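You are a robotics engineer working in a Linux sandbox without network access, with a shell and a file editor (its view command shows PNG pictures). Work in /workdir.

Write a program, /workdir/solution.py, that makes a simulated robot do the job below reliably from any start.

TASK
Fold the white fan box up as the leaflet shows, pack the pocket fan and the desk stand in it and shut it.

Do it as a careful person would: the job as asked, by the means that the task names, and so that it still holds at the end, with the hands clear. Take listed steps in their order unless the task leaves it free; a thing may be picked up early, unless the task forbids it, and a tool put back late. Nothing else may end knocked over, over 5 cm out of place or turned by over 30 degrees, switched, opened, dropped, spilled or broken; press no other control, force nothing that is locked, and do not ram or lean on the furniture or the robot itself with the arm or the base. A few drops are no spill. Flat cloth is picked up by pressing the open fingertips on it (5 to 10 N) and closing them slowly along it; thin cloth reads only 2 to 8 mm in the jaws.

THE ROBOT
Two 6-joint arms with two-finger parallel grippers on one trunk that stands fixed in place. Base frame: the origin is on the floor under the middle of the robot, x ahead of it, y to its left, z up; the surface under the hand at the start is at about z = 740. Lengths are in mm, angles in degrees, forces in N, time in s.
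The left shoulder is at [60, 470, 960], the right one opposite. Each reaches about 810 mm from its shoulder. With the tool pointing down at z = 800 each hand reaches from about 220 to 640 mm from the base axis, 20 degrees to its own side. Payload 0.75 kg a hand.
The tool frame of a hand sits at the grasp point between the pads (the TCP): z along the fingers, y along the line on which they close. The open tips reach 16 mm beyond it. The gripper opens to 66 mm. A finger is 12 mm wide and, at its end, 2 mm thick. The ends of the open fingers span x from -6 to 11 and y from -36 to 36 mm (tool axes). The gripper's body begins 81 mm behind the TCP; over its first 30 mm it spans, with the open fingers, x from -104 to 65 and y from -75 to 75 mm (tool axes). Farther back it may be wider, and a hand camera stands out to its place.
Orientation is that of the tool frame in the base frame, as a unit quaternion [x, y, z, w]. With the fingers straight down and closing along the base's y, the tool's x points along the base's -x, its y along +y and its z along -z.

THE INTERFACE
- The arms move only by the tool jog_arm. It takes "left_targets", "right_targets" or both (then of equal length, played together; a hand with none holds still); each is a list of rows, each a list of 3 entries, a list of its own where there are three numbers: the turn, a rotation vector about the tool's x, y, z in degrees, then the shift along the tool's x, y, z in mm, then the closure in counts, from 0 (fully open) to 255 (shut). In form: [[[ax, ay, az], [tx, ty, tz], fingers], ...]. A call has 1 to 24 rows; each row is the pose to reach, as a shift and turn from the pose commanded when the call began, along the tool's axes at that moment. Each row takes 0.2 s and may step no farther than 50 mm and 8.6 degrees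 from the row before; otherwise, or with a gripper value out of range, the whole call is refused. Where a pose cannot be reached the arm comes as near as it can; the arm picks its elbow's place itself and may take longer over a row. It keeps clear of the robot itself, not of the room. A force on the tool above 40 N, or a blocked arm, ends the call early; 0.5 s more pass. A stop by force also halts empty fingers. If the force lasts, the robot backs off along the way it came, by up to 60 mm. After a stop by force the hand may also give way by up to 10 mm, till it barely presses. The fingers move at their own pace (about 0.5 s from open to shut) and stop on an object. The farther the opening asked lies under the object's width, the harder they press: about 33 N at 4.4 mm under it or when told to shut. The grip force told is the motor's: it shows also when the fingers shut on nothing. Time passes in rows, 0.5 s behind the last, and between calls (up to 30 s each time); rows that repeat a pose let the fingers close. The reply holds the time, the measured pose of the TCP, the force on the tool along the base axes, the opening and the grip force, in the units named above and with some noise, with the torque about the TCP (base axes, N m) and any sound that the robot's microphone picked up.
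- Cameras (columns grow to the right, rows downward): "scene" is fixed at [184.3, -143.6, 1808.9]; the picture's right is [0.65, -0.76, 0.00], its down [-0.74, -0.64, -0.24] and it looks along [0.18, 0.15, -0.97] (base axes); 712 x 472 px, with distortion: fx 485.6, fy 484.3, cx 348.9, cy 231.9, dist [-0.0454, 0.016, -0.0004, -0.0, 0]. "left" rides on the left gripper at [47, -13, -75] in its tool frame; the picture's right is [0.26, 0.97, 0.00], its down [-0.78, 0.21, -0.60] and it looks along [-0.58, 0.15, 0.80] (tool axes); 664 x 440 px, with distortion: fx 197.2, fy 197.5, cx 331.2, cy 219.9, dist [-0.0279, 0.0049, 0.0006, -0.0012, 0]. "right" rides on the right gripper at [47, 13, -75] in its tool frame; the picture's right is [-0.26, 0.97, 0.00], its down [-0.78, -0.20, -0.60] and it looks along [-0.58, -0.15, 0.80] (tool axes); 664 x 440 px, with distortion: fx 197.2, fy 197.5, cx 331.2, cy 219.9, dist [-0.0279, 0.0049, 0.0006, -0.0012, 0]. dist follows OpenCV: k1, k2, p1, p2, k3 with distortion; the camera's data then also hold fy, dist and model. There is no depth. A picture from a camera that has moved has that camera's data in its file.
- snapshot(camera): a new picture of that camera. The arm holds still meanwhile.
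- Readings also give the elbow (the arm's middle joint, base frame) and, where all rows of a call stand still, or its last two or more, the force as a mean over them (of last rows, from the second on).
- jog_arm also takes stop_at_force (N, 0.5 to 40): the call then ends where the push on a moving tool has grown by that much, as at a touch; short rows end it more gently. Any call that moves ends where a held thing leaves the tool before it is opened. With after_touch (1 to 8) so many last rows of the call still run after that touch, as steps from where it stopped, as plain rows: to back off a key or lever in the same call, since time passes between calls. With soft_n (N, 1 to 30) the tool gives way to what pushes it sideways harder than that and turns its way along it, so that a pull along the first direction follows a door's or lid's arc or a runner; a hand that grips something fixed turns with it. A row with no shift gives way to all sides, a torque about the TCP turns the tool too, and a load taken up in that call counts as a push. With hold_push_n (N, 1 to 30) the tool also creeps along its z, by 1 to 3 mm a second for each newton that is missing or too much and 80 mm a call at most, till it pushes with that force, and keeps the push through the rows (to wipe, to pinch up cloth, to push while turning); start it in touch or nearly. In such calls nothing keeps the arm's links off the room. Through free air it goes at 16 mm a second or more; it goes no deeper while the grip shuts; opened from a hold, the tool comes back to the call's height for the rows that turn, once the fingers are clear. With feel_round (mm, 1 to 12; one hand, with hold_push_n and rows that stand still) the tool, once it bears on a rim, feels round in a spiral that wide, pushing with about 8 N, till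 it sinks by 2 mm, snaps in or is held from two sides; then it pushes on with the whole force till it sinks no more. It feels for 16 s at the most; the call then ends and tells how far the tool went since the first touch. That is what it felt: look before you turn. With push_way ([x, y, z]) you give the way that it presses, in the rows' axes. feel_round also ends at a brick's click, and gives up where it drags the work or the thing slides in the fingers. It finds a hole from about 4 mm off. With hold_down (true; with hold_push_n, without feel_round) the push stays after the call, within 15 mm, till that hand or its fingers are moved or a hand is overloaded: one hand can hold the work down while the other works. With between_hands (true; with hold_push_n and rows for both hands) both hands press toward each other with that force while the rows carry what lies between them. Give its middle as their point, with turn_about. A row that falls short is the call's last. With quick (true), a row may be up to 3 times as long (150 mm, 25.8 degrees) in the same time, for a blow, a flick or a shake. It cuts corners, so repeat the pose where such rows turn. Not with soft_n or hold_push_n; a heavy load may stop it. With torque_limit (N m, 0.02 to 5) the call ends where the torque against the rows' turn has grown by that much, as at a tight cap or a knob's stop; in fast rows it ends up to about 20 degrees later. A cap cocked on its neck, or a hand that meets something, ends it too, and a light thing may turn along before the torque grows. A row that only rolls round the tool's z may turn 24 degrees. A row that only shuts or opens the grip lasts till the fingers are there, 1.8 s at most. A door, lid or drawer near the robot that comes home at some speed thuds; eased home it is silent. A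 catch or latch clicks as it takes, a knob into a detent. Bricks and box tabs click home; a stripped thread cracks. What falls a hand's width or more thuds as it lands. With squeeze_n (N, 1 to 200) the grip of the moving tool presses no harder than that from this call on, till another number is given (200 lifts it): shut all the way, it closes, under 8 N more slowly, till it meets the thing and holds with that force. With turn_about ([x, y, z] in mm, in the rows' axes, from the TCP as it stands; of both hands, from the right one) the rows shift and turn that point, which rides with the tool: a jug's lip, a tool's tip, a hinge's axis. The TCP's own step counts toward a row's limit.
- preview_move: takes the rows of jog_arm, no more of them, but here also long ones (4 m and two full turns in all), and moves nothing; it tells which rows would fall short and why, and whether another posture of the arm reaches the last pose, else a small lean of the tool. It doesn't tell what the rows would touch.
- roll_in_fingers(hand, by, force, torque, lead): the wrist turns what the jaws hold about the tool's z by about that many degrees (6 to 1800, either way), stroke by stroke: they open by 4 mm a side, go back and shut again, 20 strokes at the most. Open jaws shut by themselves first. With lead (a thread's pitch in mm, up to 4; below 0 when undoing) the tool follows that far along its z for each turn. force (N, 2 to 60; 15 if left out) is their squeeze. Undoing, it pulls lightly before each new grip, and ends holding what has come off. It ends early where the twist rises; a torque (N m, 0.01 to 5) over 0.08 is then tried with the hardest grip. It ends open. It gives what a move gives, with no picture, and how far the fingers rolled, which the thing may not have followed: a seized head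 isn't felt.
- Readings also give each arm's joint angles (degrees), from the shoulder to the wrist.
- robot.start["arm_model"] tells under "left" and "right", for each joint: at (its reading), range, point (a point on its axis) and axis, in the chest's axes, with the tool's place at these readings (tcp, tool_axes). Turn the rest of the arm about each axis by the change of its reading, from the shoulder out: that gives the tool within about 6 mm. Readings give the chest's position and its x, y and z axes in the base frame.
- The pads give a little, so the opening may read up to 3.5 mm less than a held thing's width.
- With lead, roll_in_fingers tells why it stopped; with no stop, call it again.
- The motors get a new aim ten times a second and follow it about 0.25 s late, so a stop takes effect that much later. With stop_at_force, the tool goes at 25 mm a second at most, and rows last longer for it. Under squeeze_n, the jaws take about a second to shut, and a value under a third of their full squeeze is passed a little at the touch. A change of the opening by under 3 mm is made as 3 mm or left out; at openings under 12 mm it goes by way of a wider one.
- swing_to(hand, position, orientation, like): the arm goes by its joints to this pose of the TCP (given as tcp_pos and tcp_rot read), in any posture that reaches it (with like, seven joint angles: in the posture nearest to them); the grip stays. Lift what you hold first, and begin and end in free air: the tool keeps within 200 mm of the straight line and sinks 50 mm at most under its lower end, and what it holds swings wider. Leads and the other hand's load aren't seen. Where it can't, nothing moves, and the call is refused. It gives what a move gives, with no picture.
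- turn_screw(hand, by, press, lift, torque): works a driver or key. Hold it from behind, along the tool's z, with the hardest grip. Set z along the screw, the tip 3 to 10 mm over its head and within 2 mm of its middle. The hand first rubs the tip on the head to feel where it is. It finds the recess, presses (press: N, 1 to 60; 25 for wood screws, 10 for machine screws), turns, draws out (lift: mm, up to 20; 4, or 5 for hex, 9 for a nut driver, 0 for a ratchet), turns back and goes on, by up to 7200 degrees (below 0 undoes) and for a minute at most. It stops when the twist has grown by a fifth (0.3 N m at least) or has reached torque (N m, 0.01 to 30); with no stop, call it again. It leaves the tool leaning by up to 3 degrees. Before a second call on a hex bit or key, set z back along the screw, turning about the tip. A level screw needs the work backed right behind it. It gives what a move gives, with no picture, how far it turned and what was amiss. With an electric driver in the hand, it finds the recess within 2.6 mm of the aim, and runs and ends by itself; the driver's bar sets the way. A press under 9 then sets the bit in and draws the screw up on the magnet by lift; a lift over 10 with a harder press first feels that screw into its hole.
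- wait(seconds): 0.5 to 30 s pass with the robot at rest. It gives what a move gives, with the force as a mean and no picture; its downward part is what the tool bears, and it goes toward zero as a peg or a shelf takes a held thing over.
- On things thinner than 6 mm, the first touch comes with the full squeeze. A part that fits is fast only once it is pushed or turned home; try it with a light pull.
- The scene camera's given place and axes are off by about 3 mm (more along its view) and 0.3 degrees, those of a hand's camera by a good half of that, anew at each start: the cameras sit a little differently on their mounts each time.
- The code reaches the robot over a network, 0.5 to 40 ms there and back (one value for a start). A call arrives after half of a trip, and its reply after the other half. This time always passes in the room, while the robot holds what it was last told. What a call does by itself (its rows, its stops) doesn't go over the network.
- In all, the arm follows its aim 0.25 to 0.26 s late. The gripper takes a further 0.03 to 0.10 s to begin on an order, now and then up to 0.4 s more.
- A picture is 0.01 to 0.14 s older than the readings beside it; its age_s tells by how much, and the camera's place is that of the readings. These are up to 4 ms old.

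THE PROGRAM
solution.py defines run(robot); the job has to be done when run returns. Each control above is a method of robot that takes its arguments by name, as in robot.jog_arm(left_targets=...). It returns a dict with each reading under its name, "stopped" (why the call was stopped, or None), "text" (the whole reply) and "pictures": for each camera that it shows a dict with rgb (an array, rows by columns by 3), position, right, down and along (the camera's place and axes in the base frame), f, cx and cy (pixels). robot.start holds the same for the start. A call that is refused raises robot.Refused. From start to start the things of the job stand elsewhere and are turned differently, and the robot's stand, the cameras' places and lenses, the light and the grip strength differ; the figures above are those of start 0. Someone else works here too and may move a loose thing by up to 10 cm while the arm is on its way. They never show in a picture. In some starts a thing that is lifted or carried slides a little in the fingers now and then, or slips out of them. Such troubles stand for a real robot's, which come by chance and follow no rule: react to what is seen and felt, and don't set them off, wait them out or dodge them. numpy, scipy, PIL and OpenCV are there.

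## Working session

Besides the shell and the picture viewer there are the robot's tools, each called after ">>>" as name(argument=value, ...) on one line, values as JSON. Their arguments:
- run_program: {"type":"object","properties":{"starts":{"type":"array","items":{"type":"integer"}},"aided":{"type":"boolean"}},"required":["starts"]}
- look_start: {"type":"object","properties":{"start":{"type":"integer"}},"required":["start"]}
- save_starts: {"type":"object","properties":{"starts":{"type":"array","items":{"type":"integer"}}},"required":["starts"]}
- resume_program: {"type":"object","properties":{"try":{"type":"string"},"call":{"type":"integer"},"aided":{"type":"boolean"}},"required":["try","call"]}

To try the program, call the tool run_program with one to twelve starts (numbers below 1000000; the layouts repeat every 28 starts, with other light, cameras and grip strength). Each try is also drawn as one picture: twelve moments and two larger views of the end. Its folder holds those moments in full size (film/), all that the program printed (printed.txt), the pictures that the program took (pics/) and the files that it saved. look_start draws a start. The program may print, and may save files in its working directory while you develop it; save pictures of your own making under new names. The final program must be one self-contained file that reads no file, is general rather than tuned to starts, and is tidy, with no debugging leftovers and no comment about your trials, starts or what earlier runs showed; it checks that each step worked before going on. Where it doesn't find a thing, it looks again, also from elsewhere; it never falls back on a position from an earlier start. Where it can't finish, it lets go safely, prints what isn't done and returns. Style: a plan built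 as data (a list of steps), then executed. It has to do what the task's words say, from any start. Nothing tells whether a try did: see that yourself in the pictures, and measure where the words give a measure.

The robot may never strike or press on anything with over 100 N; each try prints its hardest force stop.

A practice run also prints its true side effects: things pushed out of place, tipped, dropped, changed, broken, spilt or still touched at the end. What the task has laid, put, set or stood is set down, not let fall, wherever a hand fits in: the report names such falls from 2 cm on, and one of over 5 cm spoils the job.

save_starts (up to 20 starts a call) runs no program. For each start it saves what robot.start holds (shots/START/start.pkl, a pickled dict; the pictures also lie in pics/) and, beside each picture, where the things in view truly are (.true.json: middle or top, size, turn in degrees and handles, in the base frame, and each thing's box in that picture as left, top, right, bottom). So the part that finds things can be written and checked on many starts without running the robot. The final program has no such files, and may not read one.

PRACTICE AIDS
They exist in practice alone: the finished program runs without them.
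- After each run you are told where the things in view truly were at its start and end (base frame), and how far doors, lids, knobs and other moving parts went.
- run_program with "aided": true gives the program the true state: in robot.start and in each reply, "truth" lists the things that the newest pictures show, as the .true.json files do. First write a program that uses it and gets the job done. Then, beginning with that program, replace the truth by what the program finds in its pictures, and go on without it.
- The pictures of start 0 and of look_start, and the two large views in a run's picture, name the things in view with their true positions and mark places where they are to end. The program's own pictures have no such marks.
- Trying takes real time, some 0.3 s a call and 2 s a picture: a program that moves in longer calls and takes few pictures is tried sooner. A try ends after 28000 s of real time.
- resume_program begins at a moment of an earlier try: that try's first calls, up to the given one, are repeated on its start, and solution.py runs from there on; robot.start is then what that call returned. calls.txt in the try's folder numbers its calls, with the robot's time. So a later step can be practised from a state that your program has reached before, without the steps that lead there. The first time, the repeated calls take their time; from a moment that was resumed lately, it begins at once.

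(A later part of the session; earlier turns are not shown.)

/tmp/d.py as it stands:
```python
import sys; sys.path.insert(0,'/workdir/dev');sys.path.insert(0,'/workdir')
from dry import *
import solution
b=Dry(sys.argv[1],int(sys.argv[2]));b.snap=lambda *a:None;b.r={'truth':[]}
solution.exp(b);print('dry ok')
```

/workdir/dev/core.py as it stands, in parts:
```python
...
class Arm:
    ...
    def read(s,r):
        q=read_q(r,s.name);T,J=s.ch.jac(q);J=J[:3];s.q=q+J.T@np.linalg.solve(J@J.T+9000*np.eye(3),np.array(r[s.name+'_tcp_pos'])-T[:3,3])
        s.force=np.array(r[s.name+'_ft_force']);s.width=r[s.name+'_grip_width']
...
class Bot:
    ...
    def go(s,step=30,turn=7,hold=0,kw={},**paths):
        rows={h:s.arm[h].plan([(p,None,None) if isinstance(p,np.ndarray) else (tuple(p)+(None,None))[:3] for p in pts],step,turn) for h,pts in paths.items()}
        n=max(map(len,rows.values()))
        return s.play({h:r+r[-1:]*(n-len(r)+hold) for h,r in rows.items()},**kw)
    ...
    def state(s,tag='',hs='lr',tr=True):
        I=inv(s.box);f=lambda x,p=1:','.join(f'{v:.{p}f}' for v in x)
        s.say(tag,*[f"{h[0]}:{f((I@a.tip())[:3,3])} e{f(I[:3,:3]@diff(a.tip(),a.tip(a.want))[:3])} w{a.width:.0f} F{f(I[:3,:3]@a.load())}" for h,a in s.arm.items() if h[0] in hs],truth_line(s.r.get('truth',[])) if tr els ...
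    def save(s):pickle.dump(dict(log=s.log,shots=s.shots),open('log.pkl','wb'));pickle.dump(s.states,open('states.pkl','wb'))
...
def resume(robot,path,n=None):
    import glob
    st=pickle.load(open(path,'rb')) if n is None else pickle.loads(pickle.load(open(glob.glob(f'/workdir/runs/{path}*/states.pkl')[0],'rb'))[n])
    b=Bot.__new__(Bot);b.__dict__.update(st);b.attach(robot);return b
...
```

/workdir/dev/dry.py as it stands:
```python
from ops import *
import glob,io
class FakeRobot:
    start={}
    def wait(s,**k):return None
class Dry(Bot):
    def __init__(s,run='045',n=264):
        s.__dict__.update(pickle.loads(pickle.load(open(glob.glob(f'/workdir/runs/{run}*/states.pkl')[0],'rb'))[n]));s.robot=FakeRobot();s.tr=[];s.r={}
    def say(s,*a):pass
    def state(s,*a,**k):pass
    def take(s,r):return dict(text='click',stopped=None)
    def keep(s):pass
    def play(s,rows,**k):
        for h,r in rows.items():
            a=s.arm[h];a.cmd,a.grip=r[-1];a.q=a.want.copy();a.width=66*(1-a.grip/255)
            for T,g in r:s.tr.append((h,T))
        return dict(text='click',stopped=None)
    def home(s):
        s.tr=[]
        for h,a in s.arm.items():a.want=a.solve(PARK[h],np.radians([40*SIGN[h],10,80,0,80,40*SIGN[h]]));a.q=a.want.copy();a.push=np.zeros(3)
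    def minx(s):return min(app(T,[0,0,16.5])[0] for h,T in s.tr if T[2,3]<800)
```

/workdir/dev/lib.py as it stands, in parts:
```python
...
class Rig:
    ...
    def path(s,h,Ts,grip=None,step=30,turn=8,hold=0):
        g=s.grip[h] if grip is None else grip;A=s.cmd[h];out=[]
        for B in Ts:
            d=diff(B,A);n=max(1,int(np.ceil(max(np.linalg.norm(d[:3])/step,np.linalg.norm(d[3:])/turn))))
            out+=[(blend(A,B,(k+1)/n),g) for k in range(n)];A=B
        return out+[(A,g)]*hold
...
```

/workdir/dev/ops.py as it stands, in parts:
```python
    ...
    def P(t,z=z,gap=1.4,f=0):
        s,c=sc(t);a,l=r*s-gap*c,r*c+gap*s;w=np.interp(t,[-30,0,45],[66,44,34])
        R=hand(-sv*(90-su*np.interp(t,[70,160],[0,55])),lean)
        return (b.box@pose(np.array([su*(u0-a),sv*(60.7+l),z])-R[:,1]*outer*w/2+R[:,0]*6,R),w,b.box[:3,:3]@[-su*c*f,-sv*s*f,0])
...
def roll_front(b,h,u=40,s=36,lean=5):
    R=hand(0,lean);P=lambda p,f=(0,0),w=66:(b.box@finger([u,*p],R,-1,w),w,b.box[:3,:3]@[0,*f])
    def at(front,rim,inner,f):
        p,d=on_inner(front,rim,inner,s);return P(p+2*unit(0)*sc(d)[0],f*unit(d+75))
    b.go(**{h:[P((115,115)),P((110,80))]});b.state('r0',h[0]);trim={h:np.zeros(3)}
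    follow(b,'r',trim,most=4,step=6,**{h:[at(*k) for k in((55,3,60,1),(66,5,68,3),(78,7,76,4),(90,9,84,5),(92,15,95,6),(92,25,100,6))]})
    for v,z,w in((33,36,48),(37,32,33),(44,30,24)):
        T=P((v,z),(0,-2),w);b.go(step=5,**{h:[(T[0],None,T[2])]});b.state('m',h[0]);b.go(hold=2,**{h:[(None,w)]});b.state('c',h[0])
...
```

>>> resume_program(try="042_start21", call=227, aided=true)

```text
start 21: the program ran to its end; ended at 453 s after 35 calls; force stops 0; side effects: fan box is still touched; picture: runs/070_start21/film.png
truly, at the start (base frame, mm): white fan box middle [393.0, 94.0, 741.0], turned -178.0 degrees; pocket fan middle [329.0, 394.0, 751.0], turned 43.0 degrees; white fan box inside top [393.0, 93.0, 743.0], turned -178.0 degrees; desk stand middle [471.0, -259.0, 748.0], turned -125.0 degrees; white fan box inner wall middle [388.0, 244.0, 741.0], turned to -0.0 degrees (shut 90.0, open 0.0); white fan box wall top middle [389.0, 215.0, 741.0], turned to -0.0 degrees (shut 90.0, open 0.0); white fan box front wall middle [390.0, 185.0, 741.0], turned to -0.0 degrees (shut 90.0, open 0.0); white fan box left front ear middle [543.0, 189.0, 741.0], turned to -0.0 degrees (shut 90.0, open 0.0); white fan box right back ear middle [243.0, -1.0, 741.0], turned to 0.0 degrees (shut 90.0, open 0.0); white fan box right lid wing middle [258.0, -90.0, 741.0], turned to 0.0 degrees (shut 90.0, open 0.0); white fan box back wall middle [396.0, 4.0, 741.0], turned to -0.0 degrees (shut 90.0, open 0.0); white fan box right side middle [240.0, 89.0, 741.0], turned to 0.0 degrees (shut 90.0, open 0.0); white fan box lid middle [399.0, -82.0, 741.0], turned to -0.0 degrees (shut 90.0, open 0.0); white fan box left side middle [546.0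, 99.0, 741.0], turned to 0.0 degrees (shut 90.0, open 0.0); white fan box lid flap middle [402.0, -163.0, 741.0], turned to -0.0 degrees (shut 90.0, open 0.0); white fan box right front ear middle [237.0, 179.0, 741.0], turned to -0.0 degrees (shut 90.0, open 0.0)
truly, at the end (base frame, mm): white fan box middle [392.0, 13.0, 741.0], turned 171.0 degrees; pocket fan middle [329.0, 394.0, 751.0], turned 43.0 degrees; white fan box inside top [391.0, 12.0, 743.0], turned 171.0 degrees; desk stand middle [511.0, -281.0, 748.0], turned -124.0 degrees; white fan box left front ear middle [498.0, 60.0, 769.0], turned to 86.3 degrees (shut 90.0, open 0.0); white fan box front wall middle [405.0, 102.0, 748.0], turned to 14.8 degrees (shut 90.0, open 0.0); white fan box right back ear middle [285.0, -34.0, 769.0], turned to 86.2 degrees (shut 90.0, open 0.0); white fan box wall top middle [409.0, 131.0, 756.0], turned to 0.2 degrees (shut 90.0, open 0.0); white fan box inner wall middle [411.0, 138.0, 782.0], turned to 65.1 degrees (shut 90.0, open 0.0); white fan box back wall middle [378.0, -77.0, 741.0], turned to 0.0 degrees (shut 90.0, open 0.0); white fan box right side middle [265.0, 32.0, 768.0], turned to 87.3 degrees (shut 90.0, open 0.0); white fan box right front ear middle [304.0, 90.0, 769.0], turned to 86.3 degrees (shut 90.0, open 0.0); white fan box left side middle [517.0, -6.0, 768.0], turned to 88.8 degrees (shut 90.0, open 0.0); white fan box left back ear middle [479.0, -64.0, 769.0], turned to 85.0 degrees (shut 90.0, open 0.0); white fan box lid middle [365.0, -161.0, 742.0], turned to -0.0 degrees (shut 90.0, open 0.0); white fan box right lid wing middle [225.0, -143.0, 742.0], turned to 0.0 degrees (shut 90.0, open 0.0)
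truly, parts that move: white fan box inner wall turns from 90 (shut) to 0 (open) degrees: -0 at the start, -0 to 125.9 on the way, 65.1 at the end; white fan box wall top turns from 90 (shut) to 0 (open) degrees: -0 at the start, -0.2 to 14.2 on the way, 0.2 at the end; white fan box front wall turns from 90 (shut) to 0 (open) degrees: -0 at the start, -0.1 to 90.5 on the way, 14.8 at the end; white fan box left front ear turns from 90 (shut) to 0 (open) degrees: -0 at the start, -62.9 to 149 on the way, 86.3 at the end; white fan box right back ear turns from 90 (shut) to 0 (open) degrees: 0 at the start, -29.1 to 151.3 on the way, 86.2 at the end; white fan box right lid wing turns from 90 (shut) to 0 (open) degrees: 0 at the start, 0 to 0 on the way, 0 at the end; white fan box back wall turns from 90 (shut) to 0 (open) degrees: -0 at the start, -0 to -0 on the way, 0 at the end; white fan box right side turns from 90 (shut) to 0 (open) degrees: 0 at the start, 0 to 147.1 on the way, 87.3 at the end
```

```bash
cd /workdir; dev/o
```

```text
runs/070_start21
231 60 l:50.2,134.4,32.5 e6.1,15.1,-2.3 w66 F-2.7,-14.3,-0.9 | 390,13,741 y-8 front=4 inner=20 Fbe=85 Ffe=85 Fs=92 Nbe=86 Nfe=86 Ns=88 rim=8
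232 peak l:57.3,97.5,41.8 e13.2,21.2,-0.0 w66 F-4.5,-14.3,-4.3 | 391,12,741 y-9 front=7 inner=55 rim=14
234 held l:57.1,93.9,40.9 e13.1,17.6,-1.0 w66 F-6.3,-17.9,-5.1 | 391,12,741 y-9 inner=62
235 held l:57.1,93.4,40.9 e13.0,17.2,-0.9 w66 F-6.5,-17.6,-5.0 | 391,12,741 y-9 inner=64
236 free l:45.8,132.2,86.9 e1.7,3.4,-0.8 w66 F-0.7,-1.9,0.1 | 391,12,741 y-9 front=0 inner=34 rim=1
237 l0 l:48.1,109.5,24.3 e4.4,8.8,-1.0 w66 F-2.6,-5.3,-1.9 | 391,13,741 y-9 front=3 inner=42 rim=4
238 l0 l:48.5,99.6,28.9 e4.8,1.4,2.3 w66 F-4.6,-9.6,4.2 | 391,13,741 y-9 front=6 inner=46 rim=5
239 l1 l:48.1,97.0,37.7 e4.4,0.8,2.3 w66 F-7.6,-8.6,2.4 | 391,13,741 y-9 front=14 inner=45
240 l2 l:47.7,95.4,42.7 e3.9,2.4,-1.1 w66 F-10.9,-8.2,2.8 | 391,13,741 y-9 front=18 inner=42
241 l3 l:46.7,91.2,51.1 e3.0,3.7,-2.4 w66 F-9.7,-10.5,0.7 | 391,13,741 y-9 front=26
242 l4 l:46.7,83.8,60.7 e3.0,5.2,-2.9 w66 F-9.4,-12.5,-1.1 | 391,13,741 y-9 front=36 Fs=90
243 l5 l:46.6,71.1,72.2 e2.9,3.1,0.5 w66 F-7.2,-13.8,-5.1 | 391,13,741 y-9 front=52
244 l6 l:46.0,56.6,79.4 e2.3,0.8,2.0 w66 F-8.3,-11.3,-7.1 | 391,13,741 y-9 front=65 Ffe=88
245 l7 l:45.1,42.2,81.7 e1.4,-0.5,1.3 w66 F-7.2,-9.9,-8.1 | 391,13,741 y-9 front=78 Nfe=88
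246 l8 l:44.6,30.1,82.0 e0.9,-1.5,1.2 w65 F-7.6,-6.7,-7.3 | 391,13,741 y-9 front=89 Ffe=90
247 l9 l:44.9,27.1,80.8 e1.2,2.2,0.8 w66 F-5.3,-9.7,-10.6 | 391,13,741 y-9 inner=47 Nfe=90 rim=8
248 lifted l:45.1,97.2,128.1 e1.4,1.5,-2.1 w66 F-2.2,0.4,2.0 | 391,13,741 y-9 front=45 inner=34 Ffe=86 Nfe=86 rim=2
249 r0 l:47.4,147.5,83.6 e3.2,4.5,3.2 w65 F0.4,-3.9,-3.2 | 391,13,741 y-9 front=32 inner=52 rim=6
250 r0 l:44.6,118.5,83.2 e0.4,1.3,-0.2 w66 F-0.9,-1.2,0.4 | 391,13,741 y-9 front=34 inner=34 rim=0
251 r1 l:44.2,97.8,81.7 e0.1,1.9,0.4 w66 F0.8,-4.6,-2.5 | 391,13,741 y-9 inner=36
252 r2 l:43.6,78.1,73.8 e-0.6,2.3,0.3 w66 F2.8,-6.5,-5.5 | 391,13,741 y-9 front=21 inner=69 rim=9
253 r3 l:43.0,63.2,58.3 e-1.2,3.3,-2.7 w66 F1.2,-4.8,-4.2 | 391,13,741 y-9 front=12 inner=99
254 r4 l:43.1,59.7,47.6 e-1.0,1.0,-1.5 w66 F0.5,-2.0,-4.4 | 391,13,741 y-9 front=4 inner=113
255 r5 l:42.8,57.7,42.0 e-1.4,-3.7,1.8 w66 F0.9,1.4,-5.1 | 391,13,741 y-9 front=-0 inner=121
256 m l:42.8,55.1,39.5 e-1.3,-1.9,3.1 w66 F3.1,-1.0,-5.8 | 391,13,741 y-9 inner=126
257 c l:44.3,58.4,35.7 e0.1,1.4,-0.7 w48 F1.0,-1.4,-2.6 | 391,13,741 y-9 front=15 inner=65 rim=0
258 m l:44.2,58.3,30.3 e0.1,4.8,-2.0 w48 F1.8,-3.6,-2.6 | 391,13,741 y-9
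259 c l:44.1,57.8,30.3 e-0.1,4.3,-2.1 w33 F1.8,-3.4,-2.5 | 392,13,741 y-9
260 m l:44.4,57.7,27.2 e0.3,1.7,-3.2 w33 F-2.1,1.0,1.3 | 392,13,741 y-9
261 c l:44.5,57.8,27.4 e0.4,1.8,-3.0 w25 F-2.0,0.9,1.0 | 392,13,741 y-9
262 shut l:44.6,57.7,27.6 e0.5,1.7,-2.8 w1 F-2.1,0.9,1.0 | 392,13,741 y-9
```

```bash
cd /workdir; python3 - <<'E'
s=open('dev/ops.py').read()
s=s.replace("b.go(**{h:[P((115,115)),P((110,80))]})","b.go(**{h:[P((135,120)),P((135,75))]})")
s=s.replace("((55,3,60,1),(66,5,68,3),(78,7,76,4),(90,9,84,5),(92,15,95,6),(92,25,100,6))","((46,2,34,1),(60,3,40,2),(75,5,48,3),(90,7,56,4),(92,9,68,5),(92,10,80,6),(92,15,92,6),(92,25,100,6))")
open('dev/ops.py','w').write(s)
E
cat > solution.py <<'E'
import sys; sys.path.insert(0,'/workdir/dev')
from ops import *
def run(robot):
    b=resume(robot,'070',248)
    try: exp(b)
    finally: b.save()
def exp(b):
    roll_front(b,'left')
    b.go(hold=7,kw=dict(squeeze_n=28),left=[(None,0)]);b.state('shut','l')
E
ulimit -v 2500000; export OMP_NUM_THREADS=1; timeout 100 python3 /tmp/d.py 070 248 2>&1 | tail -3
```

```text
dry ok
```

>>> resume_program(try="070_start21", call=248, aided=true)

```text
start 21: the program ran to its end; ended at 455 s after 16 calls; force stops 0; side effects: fan box front is still touched; fan box inner is still touched; picture: runs/071_start21/film.png
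truly, at the start (base frame, mm): white fan box middle [393.0, 94.0, 741.0], turned -178.0 degrees; pocket fan middle [329.0, 394.0, 751.0], turned 43.0 degrees; white fan box inside top [393.0, 93.0, 743.0], turned -178.0 degrees; desk stand middle [471.0, -259.0, 748.0], turned -125.0 degrees; white fan box inner wall middle [388.0, 244.0, 741.0], turned to -0.0 degrees (shut 90.0, open 0.0); white fan box wall top middle [389.0, 215.0, 741.0], turned to -0.0 degrees (shut 90.0, open 0.0); white fan box front wall middle [390.0, 185.0, 741.0], turned to -0.0 degrees (shut 90.0, open 0.0); white fan box left front ear middle [543.0, 189.0, 741.0], turned to -0.0 degrees (shut 90.0, open 0.0); white fan box right back ear middle [243.0, -1.0, 741.0], turned to 0.0 degrees (shut 90.0, open 0.0); white fan box right lid wing middle [258.0, -90.0, 741.0], turned to 0.0 degrees (shut 90.0, open 0.0); white fan box back wall middle [396.0, 4.0, 741.0], turned to -0.0 degrees (shut 90.0, open 0.0); white fan box right side middle [240.0, 89.0, 741.0], turned to 0.0 degrees (shut 90.0, open 0.0); white fan box lid middle [399.0, -82.0, 741.0], turned to -0.0 degrees (shut 90.0, open 0.0); white fan box left side middle [546.0, 99.0, 741.0], turned to 0.0 degrees (shut 90.0, open 0.0); white fan box lid flap middle [402.0, -163.0, 741.0], turned to -0.0 degrees (shut 90.0, open 0.0); white fan box right front ear middle [237.0, 179.0, 741.0], turned to -0.0 degrees (shut 90.0, open 0.0)
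truly, at the end (base frame, mm): white fan box middle [392.0, 10.0, 742.0], turned 171.0 degrees; pocket fan middle [329.0, 394.0, 751.0], turned 43.0 degrees; white fan box inside top [392.0, 8.0, 743.0], turned 171.0 degrees; desk stand middle [511.0, -281.0, 748.0], turned -124.0 degrees; white fan box wall top middle [401.0, 71.0, 798.0], turned to 22.2 degrees (shut 90.0, open 0.0); white fan box inner wall middle [400.0, 60.0, 777.0], turned to 133.6 degrees (shut 90.0, open 0.0); white fan box front wall middle [402.0, 73.0, 768.0], turned to 90.5 degrees (shut 90.0, open 0.0); white fan box left front ear middle [498.0, 55.0, 769.0], turned to 89.9 degrees (shut 90.0, open 0.0); white fan box right back ear middle [286.0, -38.0, 769.0], turned to 86.2 degrees (shut 90.0, open 0.0); white fan box back wall middle [379.0, -80.0, 742.0], turned to 0.0 degrees (shut 90.0, open 0.0); white fan box right side middle [266.0, 29.0, 768.0], turned to 88.5 degrees (shut 90.0, open 0.0); white fan box left side middle [518.0, -9.0, 768.0], turned to 88.8 degrees (shut 90.0, open 0.0); white fan box left back ear middle [479.0, -68.0, 769.0], turned to 85.0 degrees (shut 90.0, open 0.0); white fan box lid middle [366.0, -165.0, 741.0], turned to 0.0 degrees (shut 90.0, open 0.0); white fan box right lid wing middle [225.0, -146.0, 742.0], turned to 0.0 degrees (shut 90.0, open 0.0); white fan box left lid wing middle [505.0, -189.0, 742.0], turned to 0.0 degrees (shut 90.0, open 0.0)
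truly, parts that move: white fan box inner wall turns from 90 (shut) to 0 (open) degrees: -0 at the start, -0 to 134 on the way, 133.6 at the end; white fan box wall top turns from 90 (shut) to 0 (open) degrees: -0 at the start, -0.1 to 22.2 on the way, 22.2 at the end; white fan box front wall turns from 90 (shut) to 0 (open) degrees: -0 at the start, -0 to 90.5 on the way, 90.5 at the end; white fan box left front ear turns from 90 (shut) to 0 (open) degrees: -0 at the start, -0 to 90.1 on the way, 89.9 at the end; white fan box right back ear turns from 90 (shut) to 0 (open) degrees: 0 at the start, 0 to 86.2 on the way, 86.2 at the end; white fan box right lid wing turns from 90 (shut) to 0 (open) degrees: 0 at the start, 0 to 0 on the way, 0 at the end; white fan box back wall turns from 90 (shut) to 0 (open) degrees: -0 at the start, -0 to -0 on the way, 0 at the end; white fan box right side turns from 90 (shut) to 0 (open) degrees: 0 at the start, 0 to 88.5 on the way, 88.5 at the end
```

```bash
cd /workdir; dev/o
```

```text
runs/071_start21
249 r0 l:45.9,171.0,75.7 e1.7,3.0,0.4 w66 F-0.8,-1.4,-0.3 | 391,13,741 y-9 front=45 inner=34 Fbe=85 Ffe=86 Fs=89 Nbe=86 Nfe=86 Ns=87 rim=2
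250 r0 l:45.9,149.6,81.5 e1.7,2.8,1.1 w66 F-0.4,-2.5,-0.5 | 391,13,741 y-9 front=48 inner=37
251 r1 l:44.7,122.7,89.6 e0.5,0.8,0.5 w66 F-0.1,-3.6,-1.0 | 391,13,741 y-9 front=62 inner=38
252 r2 l:44.3,91.5,88.8 e0.1,-1.0,-0.0 w66 F-2.6,-2.3,-0.3 | 391,13,741 y-9 front=78 inner=43 Ffe=89 Nfe=88 rim=4
253 r3 l:43.6,66.4,77.2 e-0.6,0.6,-1.9 w66 F-1.3,-3.5,-1.8 | 391,13,741 y-9 front=90 inner=55 Nfe=90 rim=9
254 r4 l:44.2,61.4,67.6 e0.0,2.1,-2.0 w65 F0.7,-5.6,-4.2 | 391,13,741 y-9 inner=67 Ffe=90 rim=13
255 r5 l:45.4,58.9,60.8 e1.2,1.1,-0.8 w65 F-0.9,-4.1,-4.7 | 391,13,741 y-9 inner=78
256 r6 l:45.3,59.9,50.5 e1.2,1.7,-0.4 w66 F-0.9,-3.1,-5.1 | 391,13,741 y-9 inner=94
257 r7 l:45.3,62.2,40.8 e1.1,0.8,0.5 w66 F-0.4,-1.7,-5.7 | 391,13,741 y-9 inner=109
258 m l:45.7,57.8,38.8 e1.5,0.8,2.4 w66 F1.7,-2.4,-4.9 | 391,13,741 y-9 inner=111 rim=11
259 c l:45.6,53.8,38.9 e1.4,-3.2,2.5 w48 F-1.7,2.4,-2.2 | 391,13,741 y-9 front=85 inner=116
260 m l:45.6,54.1,34.9 e1.4,0.6,2.5 w48 F0.1,-0.9,-3.8 | 391,13,741 y-9 front=87 inner=121
261 c l:44.5,51.0,35.1 e0.3,-2.5,2.7 w34 F0.9,0.6,-4.2 | 392,13,741 y-8 inner=124 rim=9
262 >> stopped in row 1 (left hand): the held thing left the tool; the commanded pose is now the measured one
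262 m l:44.5,51.5,33.0 e0.0,0.0,0.0 w33 F0.0,0.0,0.0 | 392,14,741 y-8 inner=127
263 c l:45.5,52.6,33.1 e1.0,1.1,0.0 w25 F-0.4,-0.5,0.0 | 392,13,741 y-9 front=90 inner=134
264 shut l:45.8,52.8,33.2 e1.3,1.3,0.1 w17 F-0.5,-0.6,-0.0 | 392,10,742 y-9 rim=22
```

```bash
cd /workdir; wc -l dev/*.py solution.py; cat solution.py; ls runs | tail -5
```

```text
   22 dev/cmdfit.py
  148 dev/core.py
   21 dev/dry.py
   35 dev/exp12.py
    6 dev/jl.py
    9 dev/leaf.py
    9 dev/lg.py
  114 dev/lib.py
   12 dev/maps.py
   14 dev/mont.py
  217 dev/ops.py
   15 dev/show.py
  103 dev/vis.py
    9 solution.py
  734 total
import sys; sys.path.insert(0,'/workdir/dev')
from ops import *
def run(robot):
    b=resume(robot,'070',248)
    try: exp(b)
    finally: b.save()
def exp(b):
    roll_front(b,'left')
    b.go(hold=7,kw=dict(squeeze_n=28),left=[(None,0)]);b.state('shut','l')
067_start21
068_start21
069_start21
070_start21
071_start21
```

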